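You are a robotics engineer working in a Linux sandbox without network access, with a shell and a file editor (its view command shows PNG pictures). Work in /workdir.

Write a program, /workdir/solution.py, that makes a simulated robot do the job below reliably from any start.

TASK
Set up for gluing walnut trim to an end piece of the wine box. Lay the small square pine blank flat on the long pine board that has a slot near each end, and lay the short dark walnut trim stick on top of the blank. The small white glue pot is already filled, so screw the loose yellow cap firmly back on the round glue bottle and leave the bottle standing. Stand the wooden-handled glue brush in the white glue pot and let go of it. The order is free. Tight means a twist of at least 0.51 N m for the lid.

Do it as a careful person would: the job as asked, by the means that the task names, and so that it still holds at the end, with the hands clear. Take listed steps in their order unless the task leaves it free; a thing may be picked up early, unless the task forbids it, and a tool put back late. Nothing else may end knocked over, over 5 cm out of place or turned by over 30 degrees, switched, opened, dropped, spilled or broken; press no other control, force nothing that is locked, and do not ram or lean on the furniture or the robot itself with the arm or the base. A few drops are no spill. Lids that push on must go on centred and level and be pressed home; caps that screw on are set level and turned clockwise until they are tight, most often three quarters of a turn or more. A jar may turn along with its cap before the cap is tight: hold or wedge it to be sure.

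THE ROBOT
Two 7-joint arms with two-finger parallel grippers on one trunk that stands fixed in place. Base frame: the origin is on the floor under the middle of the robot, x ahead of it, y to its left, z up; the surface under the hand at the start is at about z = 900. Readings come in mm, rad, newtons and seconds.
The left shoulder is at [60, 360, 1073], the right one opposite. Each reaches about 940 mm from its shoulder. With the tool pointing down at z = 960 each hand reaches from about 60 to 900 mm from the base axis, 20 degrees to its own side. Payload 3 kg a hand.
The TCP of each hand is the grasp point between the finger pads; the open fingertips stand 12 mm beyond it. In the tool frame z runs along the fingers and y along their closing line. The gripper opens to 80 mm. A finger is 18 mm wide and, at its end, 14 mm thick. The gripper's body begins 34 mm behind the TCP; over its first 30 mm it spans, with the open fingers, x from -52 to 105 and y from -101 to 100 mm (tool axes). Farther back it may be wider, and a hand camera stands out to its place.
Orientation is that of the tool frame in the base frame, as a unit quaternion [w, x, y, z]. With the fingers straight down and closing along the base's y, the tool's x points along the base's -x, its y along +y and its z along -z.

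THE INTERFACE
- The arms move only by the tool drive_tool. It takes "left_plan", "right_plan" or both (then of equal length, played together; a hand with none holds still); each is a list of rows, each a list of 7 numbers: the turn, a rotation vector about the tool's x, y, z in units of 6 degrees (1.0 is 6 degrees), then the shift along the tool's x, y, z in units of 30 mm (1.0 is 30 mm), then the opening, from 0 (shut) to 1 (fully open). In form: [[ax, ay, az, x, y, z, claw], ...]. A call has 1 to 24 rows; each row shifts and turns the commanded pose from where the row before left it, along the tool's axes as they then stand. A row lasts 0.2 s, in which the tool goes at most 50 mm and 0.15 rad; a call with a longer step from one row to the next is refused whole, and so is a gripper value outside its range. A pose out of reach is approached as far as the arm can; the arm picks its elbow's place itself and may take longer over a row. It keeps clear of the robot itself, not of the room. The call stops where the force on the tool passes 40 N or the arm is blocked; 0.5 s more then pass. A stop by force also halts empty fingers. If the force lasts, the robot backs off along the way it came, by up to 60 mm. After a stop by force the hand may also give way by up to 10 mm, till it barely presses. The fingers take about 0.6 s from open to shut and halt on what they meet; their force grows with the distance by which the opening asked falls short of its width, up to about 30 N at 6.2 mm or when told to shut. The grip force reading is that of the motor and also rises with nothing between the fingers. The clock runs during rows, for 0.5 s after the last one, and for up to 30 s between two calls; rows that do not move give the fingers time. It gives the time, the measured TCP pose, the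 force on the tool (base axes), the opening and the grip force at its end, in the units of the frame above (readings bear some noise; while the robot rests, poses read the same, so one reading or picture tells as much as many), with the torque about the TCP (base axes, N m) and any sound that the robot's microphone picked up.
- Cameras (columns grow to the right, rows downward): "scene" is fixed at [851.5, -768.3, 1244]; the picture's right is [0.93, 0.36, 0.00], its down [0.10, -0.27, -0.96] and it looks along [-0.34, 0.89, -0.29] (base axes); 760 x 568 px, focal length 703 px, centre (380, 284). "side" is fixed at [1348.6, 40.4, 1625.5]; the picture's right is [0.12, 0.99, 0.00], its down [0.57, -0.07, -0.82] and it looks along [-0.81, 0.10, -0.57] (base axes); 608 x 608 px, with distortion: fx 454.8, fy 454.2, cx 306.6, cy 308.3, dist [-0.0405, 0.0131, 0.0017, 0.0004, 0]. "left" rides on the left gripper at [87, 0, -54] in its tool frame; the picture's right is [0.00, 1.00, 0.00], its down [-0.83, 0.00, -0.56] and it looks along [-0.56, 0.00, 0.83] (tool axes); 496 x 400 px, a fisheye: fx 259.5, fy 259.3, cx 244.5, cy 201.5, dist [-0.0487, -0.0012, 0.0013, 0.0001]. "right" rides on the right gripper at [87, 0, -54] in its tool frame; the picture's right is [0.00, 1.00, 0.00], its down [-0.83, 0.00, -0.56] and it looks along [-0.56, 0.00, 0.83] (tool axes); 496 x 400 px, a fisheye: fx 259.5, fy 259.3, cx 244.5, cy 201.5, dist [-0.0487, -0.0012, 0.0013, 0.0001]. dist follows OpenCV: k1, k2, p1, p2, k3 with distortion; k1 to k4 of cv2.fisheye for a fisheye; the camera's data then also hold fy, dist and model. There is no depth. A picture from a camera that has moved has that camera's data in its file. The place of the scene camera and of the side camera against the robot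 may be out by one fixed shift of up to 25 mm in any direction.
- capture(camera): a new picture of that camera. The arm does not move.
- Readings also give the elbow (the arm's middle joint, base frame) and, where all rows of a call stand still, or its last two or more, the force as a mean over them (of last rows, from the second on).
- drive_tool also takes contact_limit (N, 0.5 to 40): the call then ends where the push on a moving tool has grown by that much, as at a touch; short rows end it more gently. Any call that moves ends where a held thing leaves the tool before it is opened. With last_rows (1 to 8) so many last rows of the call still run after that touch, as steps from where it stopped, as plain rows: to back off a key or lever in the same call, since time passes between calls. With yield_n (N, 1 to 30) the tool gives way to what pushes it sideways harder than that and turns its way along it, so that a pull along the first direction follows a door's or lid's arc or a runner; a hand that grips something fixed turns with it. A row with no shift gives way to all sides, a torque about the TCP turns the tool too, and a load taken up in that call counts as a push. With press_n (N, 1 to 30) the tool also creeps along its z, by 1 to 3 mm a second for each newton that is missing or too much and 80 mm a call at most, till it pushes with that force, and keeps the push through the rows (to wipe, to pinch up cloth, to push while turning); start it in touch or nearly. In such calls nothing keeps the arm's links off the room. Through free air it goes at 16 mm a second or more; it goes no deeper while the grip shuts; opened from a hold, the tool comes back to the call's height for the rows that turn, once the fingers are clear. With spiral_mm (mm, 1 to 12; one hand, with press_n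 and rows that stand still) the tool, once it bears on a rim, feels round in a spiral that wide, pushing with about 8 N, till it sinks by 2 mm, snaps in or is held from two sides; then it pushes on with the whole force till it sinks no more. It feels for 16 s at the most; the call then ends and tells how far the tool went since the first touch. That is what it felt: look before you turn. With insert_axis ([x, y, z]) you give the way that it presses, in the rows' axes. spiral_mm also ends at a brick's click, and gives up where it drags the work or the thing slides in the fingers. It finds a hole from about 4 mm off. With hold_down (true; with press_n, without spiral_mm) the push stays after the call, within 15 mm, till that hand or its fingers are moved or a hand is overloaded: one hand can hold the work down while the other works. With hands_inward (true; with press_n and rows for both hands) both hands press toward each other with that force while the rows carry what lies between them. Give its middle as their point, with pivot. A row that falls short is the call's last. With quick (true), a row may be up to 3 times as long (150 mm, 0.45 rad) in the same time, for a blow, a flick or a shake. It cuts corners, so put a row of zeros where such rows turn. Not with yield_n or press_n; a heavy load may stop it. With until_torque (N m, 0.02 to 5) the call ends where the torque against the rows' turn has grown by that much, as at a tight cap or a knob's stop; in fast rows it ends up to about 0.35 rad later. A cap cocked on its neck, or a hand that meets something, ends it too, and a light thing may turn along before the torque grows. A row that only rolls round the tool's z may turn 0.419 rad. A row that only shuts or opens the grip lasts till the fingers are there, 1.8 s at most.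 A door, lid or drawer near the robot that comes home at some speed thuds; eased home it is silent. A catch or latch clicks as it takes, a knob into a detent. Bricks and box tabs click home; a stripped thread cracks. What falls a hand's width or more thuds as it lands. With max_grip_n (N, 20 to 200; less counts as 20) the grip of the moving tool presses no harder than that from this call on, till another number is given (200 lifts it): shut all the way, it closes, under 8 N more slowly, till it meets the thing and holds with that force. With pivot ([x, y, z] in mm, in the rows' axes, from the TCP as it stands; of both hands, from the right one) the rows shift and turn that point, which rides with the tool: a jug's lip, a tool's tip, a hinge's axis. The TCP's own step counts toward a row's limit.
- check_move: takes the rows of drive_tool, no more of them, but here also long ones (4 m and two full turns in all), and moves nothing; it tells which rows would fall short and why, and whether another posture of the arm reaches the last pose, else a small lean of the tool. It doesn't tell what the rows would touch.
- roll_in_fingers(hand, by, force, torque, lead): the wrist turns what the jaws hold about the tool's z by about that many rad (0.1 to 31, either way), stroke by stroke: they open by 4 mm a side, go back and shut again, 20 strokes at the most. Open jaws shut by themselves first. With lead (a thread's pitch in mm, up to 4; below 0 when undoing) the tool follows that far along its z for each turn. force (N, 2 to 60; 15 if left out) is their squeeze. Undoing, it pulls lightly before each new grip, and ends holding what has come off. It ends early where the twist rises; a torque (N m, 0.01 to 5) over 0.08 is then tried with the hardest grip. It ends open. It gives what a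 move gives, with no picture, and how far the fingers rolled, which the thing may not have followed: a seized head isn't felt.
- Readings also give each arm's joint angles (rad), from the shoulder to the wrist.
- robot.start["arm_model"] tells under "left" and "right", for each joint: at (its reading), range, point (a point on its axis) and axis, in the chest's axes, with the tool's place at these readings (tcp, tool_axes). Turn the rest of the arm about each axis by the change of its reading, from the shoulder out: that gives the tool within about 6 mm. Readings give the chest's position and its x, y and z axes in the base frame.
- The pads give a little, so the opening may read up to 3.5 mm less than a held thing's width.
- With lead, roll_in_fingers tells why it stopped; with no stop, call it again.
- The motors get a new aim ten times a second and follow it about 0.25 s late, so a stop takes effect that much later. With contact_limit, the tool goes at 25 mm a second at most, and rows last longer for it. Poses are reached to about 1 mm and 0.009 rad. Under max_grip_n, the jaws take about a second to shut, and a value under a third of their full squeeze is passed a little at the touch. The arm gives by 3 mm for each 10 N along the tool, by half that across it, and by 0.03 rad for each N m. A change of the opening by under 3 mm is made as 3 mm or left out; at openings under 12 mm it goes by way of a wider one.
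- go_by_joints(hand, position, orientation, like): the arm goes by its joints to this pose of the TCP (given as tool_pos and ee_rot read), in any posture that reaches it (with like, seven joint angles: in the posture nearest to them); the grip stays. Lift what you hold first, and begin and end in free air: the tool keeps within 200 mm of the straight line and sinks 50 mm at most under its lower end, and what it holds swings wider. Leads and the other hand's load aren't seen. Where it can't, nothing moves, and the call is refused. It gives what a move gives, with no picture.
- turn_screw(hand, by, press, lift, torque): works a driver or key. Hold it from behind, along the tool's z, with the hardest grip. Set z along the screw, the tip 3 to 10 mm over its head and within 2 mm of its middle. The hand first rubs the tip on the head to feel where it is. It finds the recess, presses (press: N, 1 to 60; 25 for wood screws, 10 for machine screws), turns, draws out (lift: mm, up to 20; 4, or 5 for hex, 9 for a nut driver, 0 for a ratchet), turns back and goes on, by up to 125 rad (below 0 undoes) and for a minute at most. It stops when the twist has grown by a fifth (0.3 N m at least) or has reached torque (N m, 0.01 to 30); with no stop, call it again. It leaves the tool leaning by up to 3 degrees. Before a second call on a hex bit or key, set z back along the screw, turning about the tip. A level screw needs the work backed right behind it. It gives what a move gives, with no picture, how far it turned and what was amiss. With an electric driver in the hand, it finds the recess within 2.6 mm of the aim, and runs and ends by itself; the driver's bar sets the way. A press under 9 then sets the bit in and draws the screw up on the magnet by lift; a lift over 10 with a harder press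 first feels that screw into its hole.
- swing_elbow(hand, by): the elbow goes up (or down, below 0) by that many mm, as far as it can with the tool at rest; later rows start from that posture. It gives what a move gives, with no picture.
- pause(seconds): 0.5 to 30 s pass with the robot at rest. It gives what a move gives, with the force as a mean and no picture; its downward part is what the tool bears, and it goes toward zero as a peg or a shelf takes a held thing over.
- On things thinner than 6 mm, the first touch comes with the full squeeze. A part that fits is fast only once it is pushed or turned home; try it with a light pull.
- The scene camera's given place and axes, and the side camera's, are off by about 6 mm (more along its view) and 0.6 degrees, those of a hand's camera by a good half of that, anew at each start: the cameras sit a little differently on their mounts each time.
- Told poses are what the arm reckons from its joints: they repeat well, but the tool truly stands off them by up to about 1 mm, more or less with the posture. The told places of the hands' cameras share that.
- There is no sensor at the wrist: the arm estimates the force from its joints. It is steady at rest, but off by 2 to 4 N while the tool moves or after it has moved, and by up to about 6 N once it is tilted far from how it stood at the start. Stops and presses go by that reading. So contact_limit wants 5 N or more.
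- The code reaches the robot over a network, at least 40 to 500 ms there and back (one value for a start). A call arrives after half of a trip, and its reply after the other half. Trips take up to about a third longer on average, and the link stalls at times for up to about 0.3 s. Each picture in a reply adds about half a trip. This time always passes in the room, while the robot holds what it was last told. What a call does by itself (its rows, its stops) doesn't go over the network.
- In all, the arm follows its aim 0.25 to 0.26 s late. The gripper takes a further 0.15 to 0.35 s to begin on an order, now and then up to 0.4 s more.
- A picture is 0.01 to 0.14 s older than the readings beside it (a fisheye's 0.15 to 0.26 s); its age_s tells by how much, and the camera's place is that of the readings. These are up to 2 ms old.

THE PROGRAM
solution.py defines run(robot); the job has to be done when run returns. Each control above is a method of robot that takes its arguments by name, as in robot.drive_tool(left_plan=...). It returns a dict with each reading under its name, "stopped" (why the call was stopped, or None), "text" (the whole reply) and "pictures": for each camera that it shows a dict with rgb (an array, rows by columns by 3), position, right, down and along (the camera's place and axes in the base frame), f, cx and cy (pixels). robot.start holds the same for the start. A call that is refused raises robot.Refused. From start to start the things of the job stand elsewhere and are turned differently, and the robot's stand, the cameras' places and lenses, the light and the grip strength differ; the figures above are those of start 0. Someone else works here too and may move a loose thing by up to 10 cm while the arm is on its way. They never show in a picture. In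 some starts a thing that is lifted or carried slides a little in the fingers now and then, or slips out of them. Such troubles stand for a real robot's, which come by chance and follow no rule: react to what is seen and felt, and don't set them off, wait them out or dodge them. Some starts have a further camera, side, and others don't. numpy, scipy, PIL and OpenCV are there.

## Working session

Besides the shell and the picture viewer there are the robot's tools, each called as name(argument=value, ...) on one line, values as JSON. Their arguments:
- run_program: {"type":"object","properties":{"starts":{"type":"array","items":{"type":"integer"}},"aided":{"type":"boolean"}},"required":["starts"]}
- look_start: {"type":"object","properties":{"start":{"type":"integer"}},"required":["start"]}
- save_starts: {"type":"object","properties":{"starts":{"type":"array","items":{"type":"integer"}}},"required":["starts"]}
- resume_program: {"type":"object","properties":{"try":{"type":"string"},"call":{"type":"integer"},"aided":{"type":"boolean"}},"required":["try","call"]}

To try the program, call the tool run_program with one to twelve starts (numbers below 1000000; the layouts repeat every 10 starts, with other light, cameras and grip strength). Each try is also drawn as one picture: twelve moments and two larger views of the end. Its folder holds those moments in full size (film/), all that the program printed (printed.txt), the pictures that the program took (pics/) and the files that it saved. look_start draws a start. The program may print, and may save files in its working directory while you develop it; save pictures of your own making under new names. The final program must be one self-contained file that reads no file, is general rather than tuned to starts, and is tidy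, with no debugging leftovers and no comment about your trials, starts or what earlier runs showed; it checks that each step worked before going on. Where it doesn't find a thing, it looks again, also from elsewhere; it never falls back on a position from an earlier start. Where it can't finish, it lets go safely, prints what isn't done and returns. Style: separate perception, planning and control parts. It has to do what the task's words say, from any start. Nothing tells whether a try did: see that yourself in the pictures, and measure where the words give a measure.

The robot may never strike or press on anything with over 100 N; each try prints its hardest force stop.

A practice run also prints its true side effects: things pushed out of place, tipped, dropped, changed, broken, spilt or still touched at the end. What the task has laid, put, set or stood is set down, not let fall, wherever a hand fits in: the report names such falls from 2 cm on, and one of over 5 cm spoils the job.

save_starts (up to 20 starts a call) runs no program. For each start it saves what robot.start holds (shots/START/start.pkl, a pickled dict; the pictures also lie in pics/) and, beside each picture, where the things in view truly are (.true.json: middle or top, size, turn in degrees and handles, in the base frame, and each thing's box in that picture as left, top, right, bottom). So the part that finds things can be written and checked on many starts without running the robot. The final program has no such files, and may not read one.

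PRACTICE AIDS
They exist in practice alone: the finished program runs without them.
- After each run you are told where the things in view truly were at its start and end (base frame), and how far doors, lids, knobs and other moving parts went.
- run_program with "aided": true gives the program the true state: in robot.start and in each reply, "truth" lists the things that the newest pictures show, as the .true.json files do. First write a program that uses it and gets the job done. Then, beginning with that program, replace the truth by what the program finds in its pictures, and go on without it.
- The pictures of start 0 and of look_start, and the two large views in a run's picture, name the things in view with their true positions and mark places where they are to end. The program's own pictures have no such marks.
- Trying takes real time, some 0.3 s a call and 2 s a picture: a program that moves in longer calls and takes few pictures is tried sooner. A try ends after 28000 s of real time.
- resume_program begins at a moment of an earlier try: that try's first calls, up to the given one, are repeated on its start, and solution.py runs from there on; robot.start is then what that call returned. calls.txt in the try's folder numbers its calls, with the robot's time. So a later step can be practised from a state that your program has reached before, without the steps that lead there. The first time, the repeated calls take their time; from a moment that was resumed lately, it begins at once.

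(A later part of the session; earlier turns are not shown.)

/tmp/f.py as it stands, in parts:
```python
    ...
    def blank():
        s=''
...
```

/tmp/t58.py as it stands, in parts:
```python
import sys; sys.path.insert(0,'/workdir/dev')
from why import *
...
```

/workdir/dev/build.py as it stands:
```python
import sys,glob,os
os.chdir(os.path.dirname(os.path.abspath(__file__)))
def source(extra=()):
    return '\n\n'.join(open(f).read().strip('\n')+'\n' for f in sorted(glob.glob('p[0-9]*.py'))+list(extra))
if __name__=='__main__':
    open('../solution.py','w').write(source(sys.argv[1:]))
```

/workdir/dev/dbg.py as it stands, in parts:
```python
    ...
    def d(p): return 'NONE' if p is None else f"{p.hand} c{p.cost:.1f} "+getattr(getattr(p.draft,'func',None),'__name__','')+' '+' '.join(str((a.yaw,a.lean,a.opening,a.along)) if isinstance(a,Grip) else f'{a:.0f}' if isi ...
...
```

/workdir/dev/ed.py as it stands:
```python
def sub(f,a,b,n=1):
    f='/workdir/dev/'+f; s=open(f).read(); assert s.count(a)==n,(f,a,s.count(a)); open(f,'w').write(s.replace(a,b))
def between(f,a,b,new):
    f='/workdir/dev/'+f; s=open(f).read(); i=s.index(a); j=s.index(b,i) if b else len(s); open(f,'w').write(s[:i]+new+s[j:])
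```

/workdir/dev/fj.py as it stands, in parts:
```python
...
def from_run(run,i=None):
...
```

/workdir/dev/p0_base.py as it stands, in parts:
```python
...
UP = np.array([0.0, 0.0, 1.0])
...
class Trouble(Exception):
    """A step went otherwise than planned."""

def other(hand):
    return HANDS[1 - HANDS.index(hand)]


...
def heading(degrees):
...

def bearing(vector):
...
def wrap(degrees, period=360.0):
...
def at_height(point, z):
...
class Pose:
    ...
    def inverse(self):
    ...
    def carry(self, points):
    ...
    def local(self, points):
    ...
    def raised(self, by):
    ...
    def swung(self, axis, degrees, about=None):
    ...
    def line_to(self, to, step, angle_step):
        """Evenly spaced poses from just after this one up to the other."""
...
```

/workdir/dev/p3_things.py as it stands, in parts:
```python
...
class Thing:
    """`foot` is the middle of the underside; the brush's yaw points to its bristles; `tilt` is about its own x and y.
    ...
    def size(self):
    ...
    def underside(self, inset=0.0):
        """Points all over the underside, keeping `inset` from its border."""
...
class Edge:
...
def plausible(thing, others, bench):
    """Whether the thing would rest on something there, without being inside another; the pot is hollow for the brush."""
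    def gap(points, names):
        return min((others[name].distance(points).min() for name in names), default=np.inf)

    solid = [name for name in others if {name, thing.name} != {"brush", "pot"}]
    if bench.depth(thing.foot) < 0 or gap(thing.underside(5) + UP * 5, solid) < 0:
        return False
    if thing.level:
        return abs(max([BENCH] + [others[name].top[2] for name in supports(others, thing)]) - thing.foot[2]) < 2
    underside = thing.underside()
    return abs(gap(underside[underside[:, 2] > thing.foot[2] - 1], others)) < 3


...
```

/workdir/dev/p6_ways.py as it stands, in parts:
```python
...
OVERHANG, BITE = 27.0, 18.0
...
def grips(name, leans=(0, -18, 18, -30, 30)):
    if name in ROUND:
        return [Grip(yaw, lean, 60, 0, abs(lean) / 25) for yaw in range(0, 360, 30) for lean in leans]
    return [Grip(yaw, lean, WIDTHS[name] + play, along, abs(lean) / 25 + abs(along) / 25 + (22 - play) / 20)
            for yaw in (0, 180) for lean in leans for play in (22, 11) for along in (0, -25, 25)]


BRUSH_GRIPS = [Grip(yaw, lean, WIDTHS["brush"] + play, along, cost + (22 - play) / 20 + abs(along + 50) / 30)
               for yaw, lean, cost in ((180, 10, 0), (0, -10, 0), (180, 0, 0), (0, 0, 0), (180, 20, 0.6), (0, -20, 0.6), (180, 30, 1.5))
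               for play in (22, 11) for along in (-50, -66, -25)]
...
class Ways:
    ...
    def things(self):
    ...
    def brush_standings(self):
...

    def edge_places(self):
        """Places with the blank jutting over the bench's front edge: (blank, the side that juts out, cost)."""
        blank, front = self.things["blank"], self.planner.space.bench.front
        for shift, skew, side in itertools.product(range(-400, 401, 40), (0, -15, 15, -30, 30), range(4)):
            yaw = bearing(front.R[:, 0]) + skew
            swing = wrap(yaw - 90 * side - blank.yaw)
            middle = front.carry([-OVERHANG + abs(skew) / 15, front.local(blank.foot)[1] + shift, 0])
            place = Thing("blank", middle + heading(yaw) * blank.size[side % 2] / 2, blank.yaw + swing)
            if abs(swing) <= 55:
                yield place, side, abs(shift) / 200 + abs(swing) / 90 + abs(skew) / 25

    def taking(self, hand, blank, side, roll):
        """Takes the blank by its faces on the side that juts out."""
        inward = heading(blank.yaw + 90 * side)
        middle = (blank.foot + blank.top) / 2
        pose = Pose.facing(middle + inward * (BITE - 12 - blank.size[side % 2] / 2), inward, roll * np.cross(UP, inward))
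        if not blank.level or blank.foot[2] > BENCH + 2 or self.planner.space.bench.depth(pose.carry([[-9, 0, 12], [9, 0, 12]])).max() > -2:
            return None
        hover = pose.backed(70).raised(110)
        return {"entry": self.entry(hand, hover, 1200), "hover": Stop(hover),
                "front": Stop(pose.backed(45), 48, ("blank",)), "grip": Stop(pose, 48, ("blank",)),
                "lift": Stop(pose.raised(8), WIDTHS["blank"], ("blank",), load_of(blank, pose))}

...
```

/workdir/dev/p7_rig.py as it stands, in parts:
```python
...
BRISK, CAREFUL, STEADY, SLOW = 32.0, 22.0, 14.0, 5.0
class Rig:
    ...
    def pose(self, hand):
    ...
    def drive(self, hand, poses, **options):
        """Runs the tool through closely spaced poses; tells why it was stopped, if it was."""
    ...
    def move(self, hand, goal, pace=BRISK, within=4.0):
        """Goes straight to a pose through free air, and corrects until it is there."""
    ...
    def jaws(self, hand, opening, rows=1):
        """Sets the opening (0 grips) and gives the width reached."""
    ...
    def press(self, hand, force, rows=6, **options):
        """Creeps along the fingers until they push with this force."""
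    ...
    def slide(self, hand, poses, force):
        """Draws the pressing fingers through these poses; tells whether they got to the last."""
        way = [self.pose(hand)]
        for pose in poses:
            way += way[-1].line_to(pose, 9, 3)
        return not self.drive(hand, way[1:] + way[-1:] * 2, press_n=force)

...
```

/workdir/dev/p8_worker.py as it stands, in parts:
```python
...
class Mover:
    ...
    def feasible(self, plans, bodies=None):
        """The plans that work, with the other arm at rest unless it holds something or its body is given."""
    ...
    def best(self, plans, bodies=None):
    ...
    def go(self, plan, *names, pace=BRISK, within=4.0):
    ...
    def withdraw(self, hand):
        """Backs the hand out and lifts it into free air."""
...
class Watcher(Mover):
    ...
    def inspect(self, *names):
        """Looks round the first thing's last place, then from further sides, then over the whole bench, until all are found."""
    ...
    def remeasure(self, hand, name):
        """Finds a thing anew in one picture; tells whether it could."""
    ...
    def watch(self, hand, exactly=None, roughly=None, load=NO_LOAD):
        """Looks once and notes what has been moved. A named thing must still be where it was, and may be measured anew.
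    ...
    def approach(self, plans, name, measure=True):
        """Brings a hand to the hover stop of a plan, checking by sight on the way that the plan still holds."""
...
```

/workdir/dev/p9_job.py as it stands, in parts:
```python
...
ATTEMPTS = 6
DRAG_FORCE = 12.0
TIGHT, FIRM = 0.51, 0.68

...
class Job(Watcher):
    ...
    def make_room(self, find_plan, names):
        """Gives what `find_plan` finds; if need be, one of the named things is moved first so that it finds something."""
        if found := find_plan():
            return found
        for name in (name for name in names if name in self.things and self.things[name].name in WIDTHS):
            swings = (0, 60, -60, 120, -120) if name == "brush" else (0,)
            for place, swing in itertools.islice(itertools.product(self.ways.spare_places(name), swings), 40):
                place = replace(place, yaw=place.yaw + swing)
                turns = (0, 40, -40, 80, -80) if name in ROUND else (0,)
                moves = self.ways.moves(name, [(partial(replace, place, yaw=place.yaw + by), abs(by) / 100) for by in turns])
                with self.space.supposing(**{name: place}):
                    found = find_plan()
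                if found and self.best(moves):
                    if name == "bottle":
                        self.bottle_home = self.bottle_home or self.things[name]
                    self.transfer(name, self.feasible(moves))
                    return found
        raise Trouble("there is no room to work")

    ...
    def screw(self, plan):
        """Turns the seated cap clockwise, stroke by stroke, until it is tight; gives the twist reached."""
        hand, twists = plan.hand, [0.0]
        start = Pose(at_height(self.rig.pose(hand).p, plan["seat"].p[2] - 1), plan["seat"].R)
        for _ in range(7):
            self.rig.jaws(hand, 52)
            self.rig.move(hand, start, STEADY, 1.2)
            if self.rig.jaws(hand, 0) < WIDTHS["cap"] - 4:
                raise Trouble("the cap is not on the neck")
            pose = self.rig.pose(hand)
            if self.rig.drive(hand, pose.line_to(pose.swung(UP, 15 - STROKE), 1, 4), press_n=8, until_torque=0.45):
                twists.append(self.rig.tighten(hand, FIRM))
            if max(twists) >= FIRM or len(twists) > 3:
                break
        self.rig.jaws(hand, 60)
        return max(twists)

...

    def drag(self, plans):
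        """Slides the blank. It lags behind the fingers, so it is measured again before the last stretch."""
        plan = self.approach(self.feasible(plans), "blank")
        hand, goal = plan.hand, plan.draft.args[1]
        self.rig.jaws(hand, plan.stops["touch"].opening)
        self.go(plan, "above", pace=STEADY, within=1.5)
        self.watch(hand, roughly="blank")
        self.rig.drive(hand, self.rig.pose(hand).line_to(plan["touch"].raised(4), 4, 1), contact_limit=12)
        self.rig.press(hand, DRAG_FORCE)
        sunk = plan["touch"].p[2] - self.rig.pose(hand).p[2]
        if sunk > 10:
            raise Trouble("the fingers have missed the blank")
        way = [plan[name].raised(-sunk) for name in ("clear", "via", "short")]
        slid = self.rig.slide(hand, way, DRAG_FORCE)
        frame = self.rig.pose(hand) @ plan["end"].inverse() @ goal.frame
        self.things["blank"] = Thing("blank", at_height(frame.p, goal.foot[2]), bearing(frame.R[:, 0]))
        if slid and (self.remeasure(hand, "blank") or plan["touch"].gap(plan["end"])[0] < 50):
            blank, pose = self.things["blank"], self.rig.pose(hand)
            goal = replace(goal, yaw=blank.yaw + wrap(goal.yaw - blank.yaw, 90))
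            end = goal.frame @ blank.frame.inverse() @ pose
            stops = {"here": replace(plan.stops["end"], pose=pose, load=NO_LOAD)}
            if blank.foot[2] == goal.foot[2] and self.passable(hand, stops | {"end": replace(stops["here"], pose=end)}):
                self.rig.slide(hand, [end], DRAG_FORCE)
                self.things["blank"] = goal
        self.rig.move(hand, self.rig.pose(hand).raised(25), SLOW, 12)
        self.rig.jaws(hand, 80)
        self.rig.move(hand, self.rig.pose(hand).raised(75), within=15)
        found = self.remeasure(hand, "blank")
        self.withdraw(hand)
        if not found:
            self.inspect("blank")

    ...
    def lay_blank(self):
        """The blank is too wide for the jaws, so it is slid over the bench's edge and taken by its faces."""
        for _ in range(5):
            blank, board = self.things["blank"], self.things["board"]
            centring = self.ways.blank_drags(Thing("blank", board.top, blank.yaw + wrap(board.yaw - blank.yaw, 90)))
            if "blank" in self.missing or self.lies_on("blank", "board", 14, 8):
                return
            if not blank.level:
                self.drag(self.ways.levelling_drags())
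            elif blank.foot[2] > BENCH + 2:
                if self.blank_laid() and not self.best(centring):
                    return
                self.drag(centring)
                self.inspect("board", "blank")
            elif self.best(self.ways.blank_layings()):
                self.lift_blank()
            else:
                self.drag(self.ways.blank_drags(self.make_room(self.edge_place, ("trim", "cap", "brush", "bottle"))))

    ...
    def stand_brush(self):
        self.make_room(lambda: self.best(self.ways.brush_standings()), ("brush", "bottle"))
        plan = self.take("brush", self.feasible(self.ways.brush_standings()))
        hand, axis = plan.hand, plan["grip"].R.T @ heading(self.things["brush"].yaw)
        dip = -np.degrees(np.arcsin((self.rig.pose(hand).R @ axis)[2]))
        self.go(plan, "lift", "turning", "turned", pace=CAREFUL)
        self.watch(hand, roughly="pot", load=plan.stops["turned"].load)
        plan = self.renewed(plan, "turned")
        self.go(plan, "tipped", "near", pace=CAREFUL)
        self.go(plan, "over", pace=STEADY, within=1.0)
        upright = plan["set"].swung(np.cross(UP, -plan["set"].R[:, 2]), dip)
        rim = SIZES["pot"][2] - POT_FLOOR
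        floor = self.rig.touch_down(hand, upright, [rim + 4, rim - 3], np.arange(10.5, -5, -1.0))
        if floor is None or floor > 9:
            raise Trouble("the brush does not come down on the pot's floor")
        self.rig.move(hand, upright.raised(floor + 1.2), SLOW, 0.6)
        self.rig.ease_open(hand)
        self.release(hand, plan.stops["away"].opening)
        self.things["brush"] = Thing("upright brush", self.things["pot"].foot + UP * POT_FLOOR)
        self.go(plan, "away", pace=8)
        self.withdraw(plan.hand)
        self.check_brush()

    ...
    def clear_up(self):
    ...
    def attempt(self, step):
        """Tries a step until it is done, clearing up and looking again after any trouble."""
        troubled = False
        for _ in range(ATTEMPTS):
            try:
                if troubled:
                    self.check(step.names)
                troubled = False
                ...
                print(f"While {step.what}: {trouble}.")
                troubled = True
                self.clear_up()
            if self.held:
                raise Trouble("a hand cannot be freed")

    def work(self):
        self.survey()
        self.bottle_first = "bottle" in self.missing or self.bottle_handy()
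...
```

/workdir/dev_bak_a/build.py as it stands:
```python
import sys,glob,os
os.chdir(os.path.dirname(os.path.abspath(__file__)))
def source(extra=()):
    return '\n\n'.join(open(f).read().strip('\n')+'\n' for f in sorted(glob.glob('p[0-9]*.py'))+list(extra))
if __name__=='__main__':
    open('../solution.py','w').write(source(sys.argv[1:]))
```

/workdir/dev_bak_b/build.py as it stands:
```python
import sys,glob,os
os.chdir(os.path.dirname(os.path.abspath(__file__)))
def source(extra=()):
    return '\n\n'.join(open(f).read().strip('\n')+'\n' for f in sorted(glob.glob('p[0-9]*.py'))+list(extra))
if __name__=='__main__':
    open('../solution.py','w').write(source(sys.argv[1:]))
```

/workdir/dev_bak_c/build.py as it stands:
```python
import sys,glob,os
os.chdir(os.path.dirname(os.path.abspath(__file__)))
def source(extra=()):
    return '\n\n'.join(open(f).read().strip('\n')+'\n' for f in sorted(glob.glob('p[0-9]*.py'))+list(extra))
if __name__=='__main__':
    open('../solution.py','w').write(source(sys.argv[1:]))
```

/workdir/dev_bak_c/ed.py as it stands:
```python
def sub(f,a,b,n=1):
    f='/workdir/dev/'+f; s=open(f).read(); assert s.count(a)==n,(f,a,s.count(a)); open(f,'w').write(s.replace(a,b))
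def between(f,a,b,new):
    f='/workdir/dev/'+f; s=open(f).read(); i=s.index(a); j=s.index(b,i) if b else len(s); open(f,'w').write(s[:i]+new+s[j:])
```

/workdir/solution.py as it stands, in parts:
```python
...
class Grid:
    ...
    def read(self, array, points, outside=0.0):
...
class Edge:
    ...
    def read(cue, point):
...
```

View /tmp/a.png

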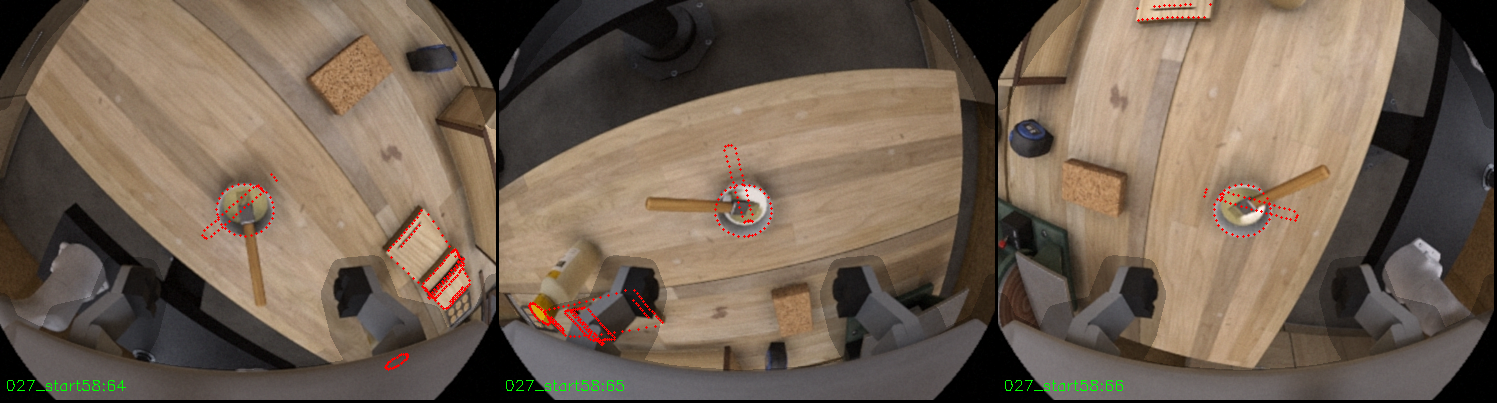

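```bash
cd /workdir/dev; cat > /tmp/e.py <<'E'
import sys; sys.path.insert(0,'/workdir/dev')
from ed import *
sub('p3_things.py','''    underside = thing.underside()
    return abs(gap(underside[underside[:, 2] > thing.foot[2] - 1], others)) < 3
''','''    underside = thing.underside()
    return gap(underside[underside[:, 2] > np.percentile(underside[:, 2], 35)], others) < 3
''')
E
python3 /tmp/e.py; OMP_NUM_THREADS=1 python3 /tmp/t58.py
```

```text
{'name': 'glue brush', 'centre': [547.0, 202.0, 954.0], 'size': [160.0, 19.0, 11.0], 'yaw': 57.0, 'tilt': 146, 'foot_top_z': [905.0, 1003.0]}
[543.6 198.7 946.2] 57.38661570126943 (0.0, 35.0) [1.0, 1.0, 1.0, 0.87, 0.98, 1.0] 0.9239057961033831 [545.3 201.4 950.7] 12.09532380104065
    31 [543.7 199.1 950.1] [1.0, 1.0, 1.0, 1.0, 1.0, 1.0] 1.0 908.0825338533341 True
    34 [543.8 199.5 949.9] [1.0, 1.0, 1.0, 0.73, 1.0, 1.0] 0.84 904.7048610732875 True
    37 [543.8 199.6 949.9] [0.98, 1.0, 1.0, 0.34, 0.99, 1.0] 0.61 901.462302842576 True
[543.8 197.8 941.8] 57.60000147528968 (0.0, 32.0) [0.85, 0.97, 0.87, 1.0, 0.89, 1.0] 0.889307007391064 [545.3 200.2 946.5] 13.957971334457397
    31 [543.7 199.3 950.1] [1.0, 1.0, 1.0, 1.0, 0.98, 1.0] 0.99 908.0825338533341 True
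    34 [543.7 199.4 950.1] [1.0, 1.0, 1.0, 0.52, 1.0, 1.0] 0.72 904.7048610732875 True
    37 [543.9 199.7 949.8] [1.0, 1.0, 1.0, 0.23, 0.97, 1.0] 0.55 901.462302842576 True
[543.5 198.7 945.8] 57.513789486026845 (0.0, 35.0) [1.0, 1.0, 1.0, 0.88, 1.0, 1.0] 0.9293134026390228 [545.2 201.4 950.3] 13.75221037864685
    31 [543.6 199.1 950.1] [1.0, 1.0, 1.0, 1.0, 0.99, 1.0] 0.99 908.0825338533341 True
    34 [543.7 199.4 950.1] [1.0, 1.0, 1.0, 0.73, 1.0, 1.0] 0.84 904.7048610732875 True
    37 [543.9 199.6 949.9] [0.93, 1.0, 1.0, 0.49, 1.0, 1.0] 0.69 901.462302842576 True
```

```bash
cd /workdir/dev; cat > /tmp/e.py <<'E'
import sys; sys.path.insert(0,'/workdir/dev')
from ed import *
sub('p6_ways.py','for play in (22, 11) for along in (0, -25, 25)]','for play in (22, 11) for along in (0, -25, 25, -45)]')
sub('p6_ways.py','((180, 10, 0), (0, -10, 0), (180, 0, 0), (0, 0, 0), (180, 20, 0.6), (0, -20, 0.6), (180, 30, 1.5))',
 '((0, -10, 0), (0, 0, 0), (0, -20, 0.6), (180, 10, 0.8), (180, 0, 0.8), (180, 20, 1.4), (180, 30, 4))')
between('p6_ways.py','        for shift, skew, side in itertools.product(range(-400','    def taking','''        askew = np.clip(wrap(blank.yaw - bearing(front.R[:, 0]), 90), -32, 32)
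        for shift, skew, side in itertools.product(range(-400, 401, 40), (askew, 0, -15, 15, -30, 30), range(4)):
            yaw = bearing(front.R[:, 0]) + skew
            swing = wrap(yaw - 90 * side - blank.yaw)
            middle = front.carry([-OVERHANG + abs(skew) / 15, front.local(blank.foot)[1] + shift, 0])
            place = Thing("blank", middle + heading(yaw) * blank.size[side % 2] / 2, blank.yaw + swing)
            if abs(swing) <= 55:
                yield place, side, abs(shift) / 200 + abs(swing) / 35 + abs(skew) / 35

''')
between('p9_job.py','    def drag(self','    def edge_place','''    def drag(self, plans):
        """Slides the blank. It lags behind the fingers, so only a short drag is taken right up to the bench's edge."""
        plan = self.approach(self.feasible(plans), "blank")
        hand, goal = plan.hand, plan.draft.args[1]
        self.rig.jaws(hand, plan.stops["touch"].opening)
        self.go(plan, "above", pace=STEADY, within=1.5)
        self.watch(hand, roughly="blank")
        self.rig.drive(hand, self.rig.pose(hand).line_to(plan["touch"].raised(4), 4, 1), contact_limit=12)
        self.rig.press(hand, DRAG_FORCE)
        sunk = plan["touch"].p[2] - self.rig.pose(hand).p[2]
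        if sunk > 10:
            raise Trouble("the fingers have missed the blank")
        way = ["clear", "via", "short"] + ["end"] * (plan["touch"].gap(plan["end"])[0] < SHORT_DRAG)
        self.rig.slide(hand, [plan[name].raised(-sunk) for name in way], DRAG_FORCE)
        frame = self.rig.pose(hand) @ plan["end"].inverse() @ goal.frame
        self.things["blank"] = Thing("blank", at_height(frame.p, goal.foot[2]), bearing(frame.R[:, 0]))
        self.rig.move(hand, self.rig.pose(hand).raised(25), SLOW, 12)
        self.rig.jaws(hand, 80)
        self.rig.move(hand, self.rig.pose(hand).raised(75), within=15)
        found = self.remeasure(hand, "blank")
        self.withdraw(hand)
        if not found:
            self.inspect("blank")

''')
sub('p9_job.py','DRAG_FORCE = 12.0\n','DRAG_FORCE, SHORT_DRAG = 12.0, 60.0\nSAG = 0.6\n')
sub('p9_job.py','''        for _ in range(5):
            blank, board''','''        for _ in range(7):
            blank, board''')
sub('p9_job.py','''upright = plan["set"].swung(np.cross(UP, -plan["set"].R[:, 2]), dip)''','''upright = plan["set"].swung(np.cross(UP, -plan["set"].R[:, 2]), dip - SAG)''')
sub('p7_rig.py','''        """Draws the pressing fingers through these poses; tells whether they got to the last."""''','''        """Draws the pressing fingers through these poses, as far as they get."""''')
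sub('p7_rig.py','''        return not self.drive(hand, way[1:] + way[-1:] * 2, press_n=force)''','''        self.drive(hand, way[1:] + way[-1:] * 2, press_n=force)''')
sub('p0_base.py','''def other(hand):''','''class Impasse(Trouble):
    """No plan works with the things where they are."""


def other(hand):''')
sub('p9_job.py','raise Trouble("there is no room to work")','raise Impasse("there is no room to work")')
sub('p9_job.py','''                troubled = True
                self.clear_up()
            if self.held:
                raise Trouble("a hand cannot be freed")
''','''                troubled = True
                self.clear_up()
                if isinstance(trouble, Impasse):
                    return
            if self.held:
                raise Trouble("a hand cannot be freed")
''')
E
python3 /tmp/e.py; cat > /tmp/t.py <<'E'
import sys; sys.path.insert(0,'/workdir/dev')
from why import *
J=from_run('027_start55'); p=J.best(J.ways.brush_standings()); print(d(p))
b=J.things['brush']; axis=p['grip'].R.T@heading(b.yaw); facing=p.draft.args[2]
for dip in (0,1):
    up=p['set'].swung(np.cross(UP,-p['set'].R[:,2]),dip); print(dip,(up.R@axis)@heading(facing)*57.3, p['set'].R[:,2]@heading(facing))
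# a hand that dips by +1 at the grip: brush in hand is then raised by 1 (tip towards the palm side)
g=p['grip'].swung(np.cross(UP,heading(b.yaw)),1); dip=-np.degrees(np.arcsin((g.R@axis)[2])); true=g.R.T@heading(b.yaw)
up=p['set'].swung(np.cross(UP,-p['set'].R[:,2]),dip); print('dip',dip,'residual',(up.R@true)@heading(facing)*57.3)
for r in ('027_start51','027_start54','027_start57','027_start62','027_start50'):
    J=from_run(r); J.things.pop('cap'); J.things['blank']=Thing('blank',J.things['board'].top,J.things['board'].yaw); J.things['trim']=Thing('trim',J.things['blank'].top,J.things['board'].yaw)
    print(r,[d(p) for p in itertools.islice(J.feasible(J.ways.brush_standings()),4)])
E
OMP_NUM_THREADS=1 python3 /tmp/t.py
```

```text
left c1.0 (0, 0, 36.0, -50) 100
0 1.2723155862204293e-14 -1.0
1 -1.0000228888563327 -1.0
dip 1.0 residual 1.2553057763320219e-14
027_start51 []
027_start54 ['left c5.3 (0, -20, 36.0, -66) 260 110 0', 'left c5.9 (0, -20, 25.0, -66) 260 110 0', 'left c6.1 (180, 20, 36.0, -66) 260 110 0', 'left c6.1 (0, -20, 36.0, -66) 260 190 0']
027_start57 ['left c4.4 (0, 0, 36.0, -25) 120', 'left c4.4 (0, -10, 36.0, -25) 120', 'left c4.4 (0, 0, 25.0, -25) 120', 'left c4.5 (0, 0, 36.0, -25) 140']
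027_start62 ['left c3.8 (0, 0, 36.0, -66) 300 50 0', 'left c4.0 (0, 0, 36.0, -66) 300 14 -130', 'left c4.3 (0, 0, 36.0, -66) 300 110 0', 'left c4.3 (0, 0, 36.0, -66) 300']
027_start50 ['left c1.1 (0, 0, 36.0, -50) 140', 'left c1.1 (0, -10, 36.0, -50) 160', 'left c1.4 (0, 0, 36.0, -50) 140 50 0', 'left c1.5 (0, -10, 36.0, -50) 160 50 0']
```

```bash
cd /workdir/dev; grep -n "transfer\|begin.*moving\|begin.*standing" ../runs/027_start51/log.txt | head; sed -i 's/, (180, 20, 1.4), (180, 30, 4))/, (180, 20, 1.4))/' p6_ways.py; (OMP_NUM_THREADS=1 python3 /tmp/f.py 027_start51 027_start62 027_start53 027_start54 024_start41 027_start50 > /tmp/f1.txt 2>&1 &  OMP_NUM_THREADS=1 python3 /tmp/f.py 027_start55 027_start56 027_start57 027_start58 027_start59 023_start31 > /tmp/f2.txt 2>&1; wait); cat /tmp/f1.txt /tmp/f2.txt
```

```text
90: 731.8 == transfer ['trim'] call 388 pic 61 real 1028
91: 751.8   begin right c4.6 moving  (0, 0, 23.0, 0) 
105: 802.0 == transfer ['brush'] call 428 pic 68 real 1085
106: 824.5   begin right c1.1 moving  (0, 0, 36.0, 0)  14 -130
116: 879.9   begin left c4.5 standing (180, 30, 36.0, -50) 200
== 027_start51
  cap left c4.6 270 87 | right c2.6 (210, 0, 60, 0) 210 14s
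  blank [ 238.2 -185.   900. ] left c0.6  225 12 | left c3.1 2 1 3 27s
  trim right c4.4  (180, 0, 23.0, 0)  7s
   moved brush [335. -40. 900.] right c1.2  (0, 0, 36.0, 0)  14 -130
  brush right c5.3 (0, -20, 36.0, -50) 200 17s
== 027_start62
   moved trim [515. 290. 900.] right c0.5  (0, 0, 34.0, 0) 
  blank [354.1 331.5 900. ] left c1.6  75 12 | left c2.5 0 1 0 50 0 84s
  trim left c1.0  (180, 0, 34.0, 0)  50 0 1s
   moved bottle [495. 290. 900.] left c1.5  (60, 18, 60, 0) 
  cap right c1.6 30 78 | left c0.8 (60, 0, 60, 0) 60 12s
  brush left c3.8 (0, 0, 36.0, -66) 300 50 0 2s
== 027_start53
  cap right c0.9 345 78 | left c0.3 (330, 0, 60, 0) 330 8s
  blank [539.7 -40.2 900. ] right c0.6  60 12 | left c4.4 0 1 2 190 0 15s
  trim left c0.9  (180, 0, 34.0, 0)  50 0 1s
  brush left c2.1 (0, 0, 36.0, -50) 120 50 0 2s
== 027_start54
   moved cap [525. 515. 900.] left c2.4  (300, 0, 60, 0)  190 0
  cap right c2.6 15 87 | left c0.5 (60, 0, 60, 0) 60 21s
  blank [442.5  -0.3 900. ] right c0.4  345 12 | left c1.4 3 1 3 50 0 12s
  trim right c0.7  (0, 0, 34.0, 0)  50 0 1s
  brush left c5.3 (0, -20, 36.0, -66) 260 110 0 3s
== 024_start41
Traceback (most recent call last):
  File "/tmp/f.py", line 28, in <module>
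    print('==',a); test(layout(int(a)) if len(a)==1 else from_run(a))
                                                         ~~~~~~~~^^^
  File "/workdir/dev/fj.py", line 20, in from_run
    s=St(run); i=s.n if i is None else i; K=s.known(min(i,len(s.pics)-1))
  File "/workdir/dev/st.py", line 6, in __init__
    S=s.S=pickle.load(open(f'/workdir/runs/{run}/state.pkl','rb'))
                      ~~~~^^^^^^^^^^^^^^^^^^^^^^^^^^^^^^^^^^^^^^^
FileNotFoundError: [Errno 2] No such file or directory: '/workdir/runs/024_start41/state.pkl'
== 027_start55
  cap right c1.6 0 78 | left c1.1 (240, 0, 60, 0) 240 23s
  blank [ 488.2 -104.   900. ] right c0.4  444 12 | left c1.2 2 1 3 50 0 12s
  trim right c0.7  (180, 0, 34.0, 0)  50 0 1s
  brush left c1.0 (0, 0, 36.0, -50) 100 2s
== 027_start56
   moved cap [545. -55. 900.] left c3.1  (180, -30, 60, 0)  50 0
  cap right c4.4 0 78 | left c0.9 (270, 0, 60, 0) 270 19s
  blank [493.5  34.2 900. ] left c0.4  360 12 | right c1.2 3 -1 3 50 0 14s
  trim left c0.9  (180, 0, 34.0, 0)  50 0 1s
  brush left c1.6 (0, 0, 36.0, -50) 140 50 0 1s
== 027_start57
  cap right c1.3 15 78 | left c0.6 (0, 0, 60, 0) 0 11s
  blank [488.6 -15.3 900. ] left c0.5  225 12 | right c1.3 2 -1 3 50 0 12s
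  trim right c1.9  (0, -18, 34.0, 0)  1s
  brush left c4.4 (0, 0, 36.0, -25) 120 3s
== 027_start58
  cap right c2.2 105 78 | left c0.9 (0, 0, 60, 0) 0 13s
  blank [442.5 -31.9 900. ] right c0.8  390 12 | right c4.1 3 -1 3 50 -180 21s
  trim right c1.1  (180, 0, 34.0, 0)  50 0 1s
  brush left c1.2 (0, 0, 36.0, -50) 240 2s
== 027_start59
  cap right c3.8 60 87 | left c1.8 (0, 0, 60, 0) 0 14s
  blank [ 493.8 -146.   900. ] right c0.4  75 12 | left c1.2 3 1 3 50 0 14s
  trim right c1.5  (180, 0, 34.0, 0)  1s
  brush left c1.1 (0, 0, 36.0, -50) 100 2s
== 023_start31
  cap left c4.6 270 87 | right c2.6 (210, 0, 60, 0) 210 12s
  blank [ 238.5 -185.3  900. ] left c0.6  225 12 | left c3.0 2 1 3 22s
  trim right c4.4  (180, 0, 23.0, 0)  6s
   moved brush [375. 260. 900.] right c0.5  (0, 0, 36.0, 0) 
  brush left c7.7 (0, -20, 36.0, -50) 220 190 0 10s
```

```bash
cd /workdir/dev; python3 build.py; python3 -c "import ast;ast.parse(open('/workdir/solution.py').read())"; wc -l ../solution.py
```

```text
2250 ../solution.py
```

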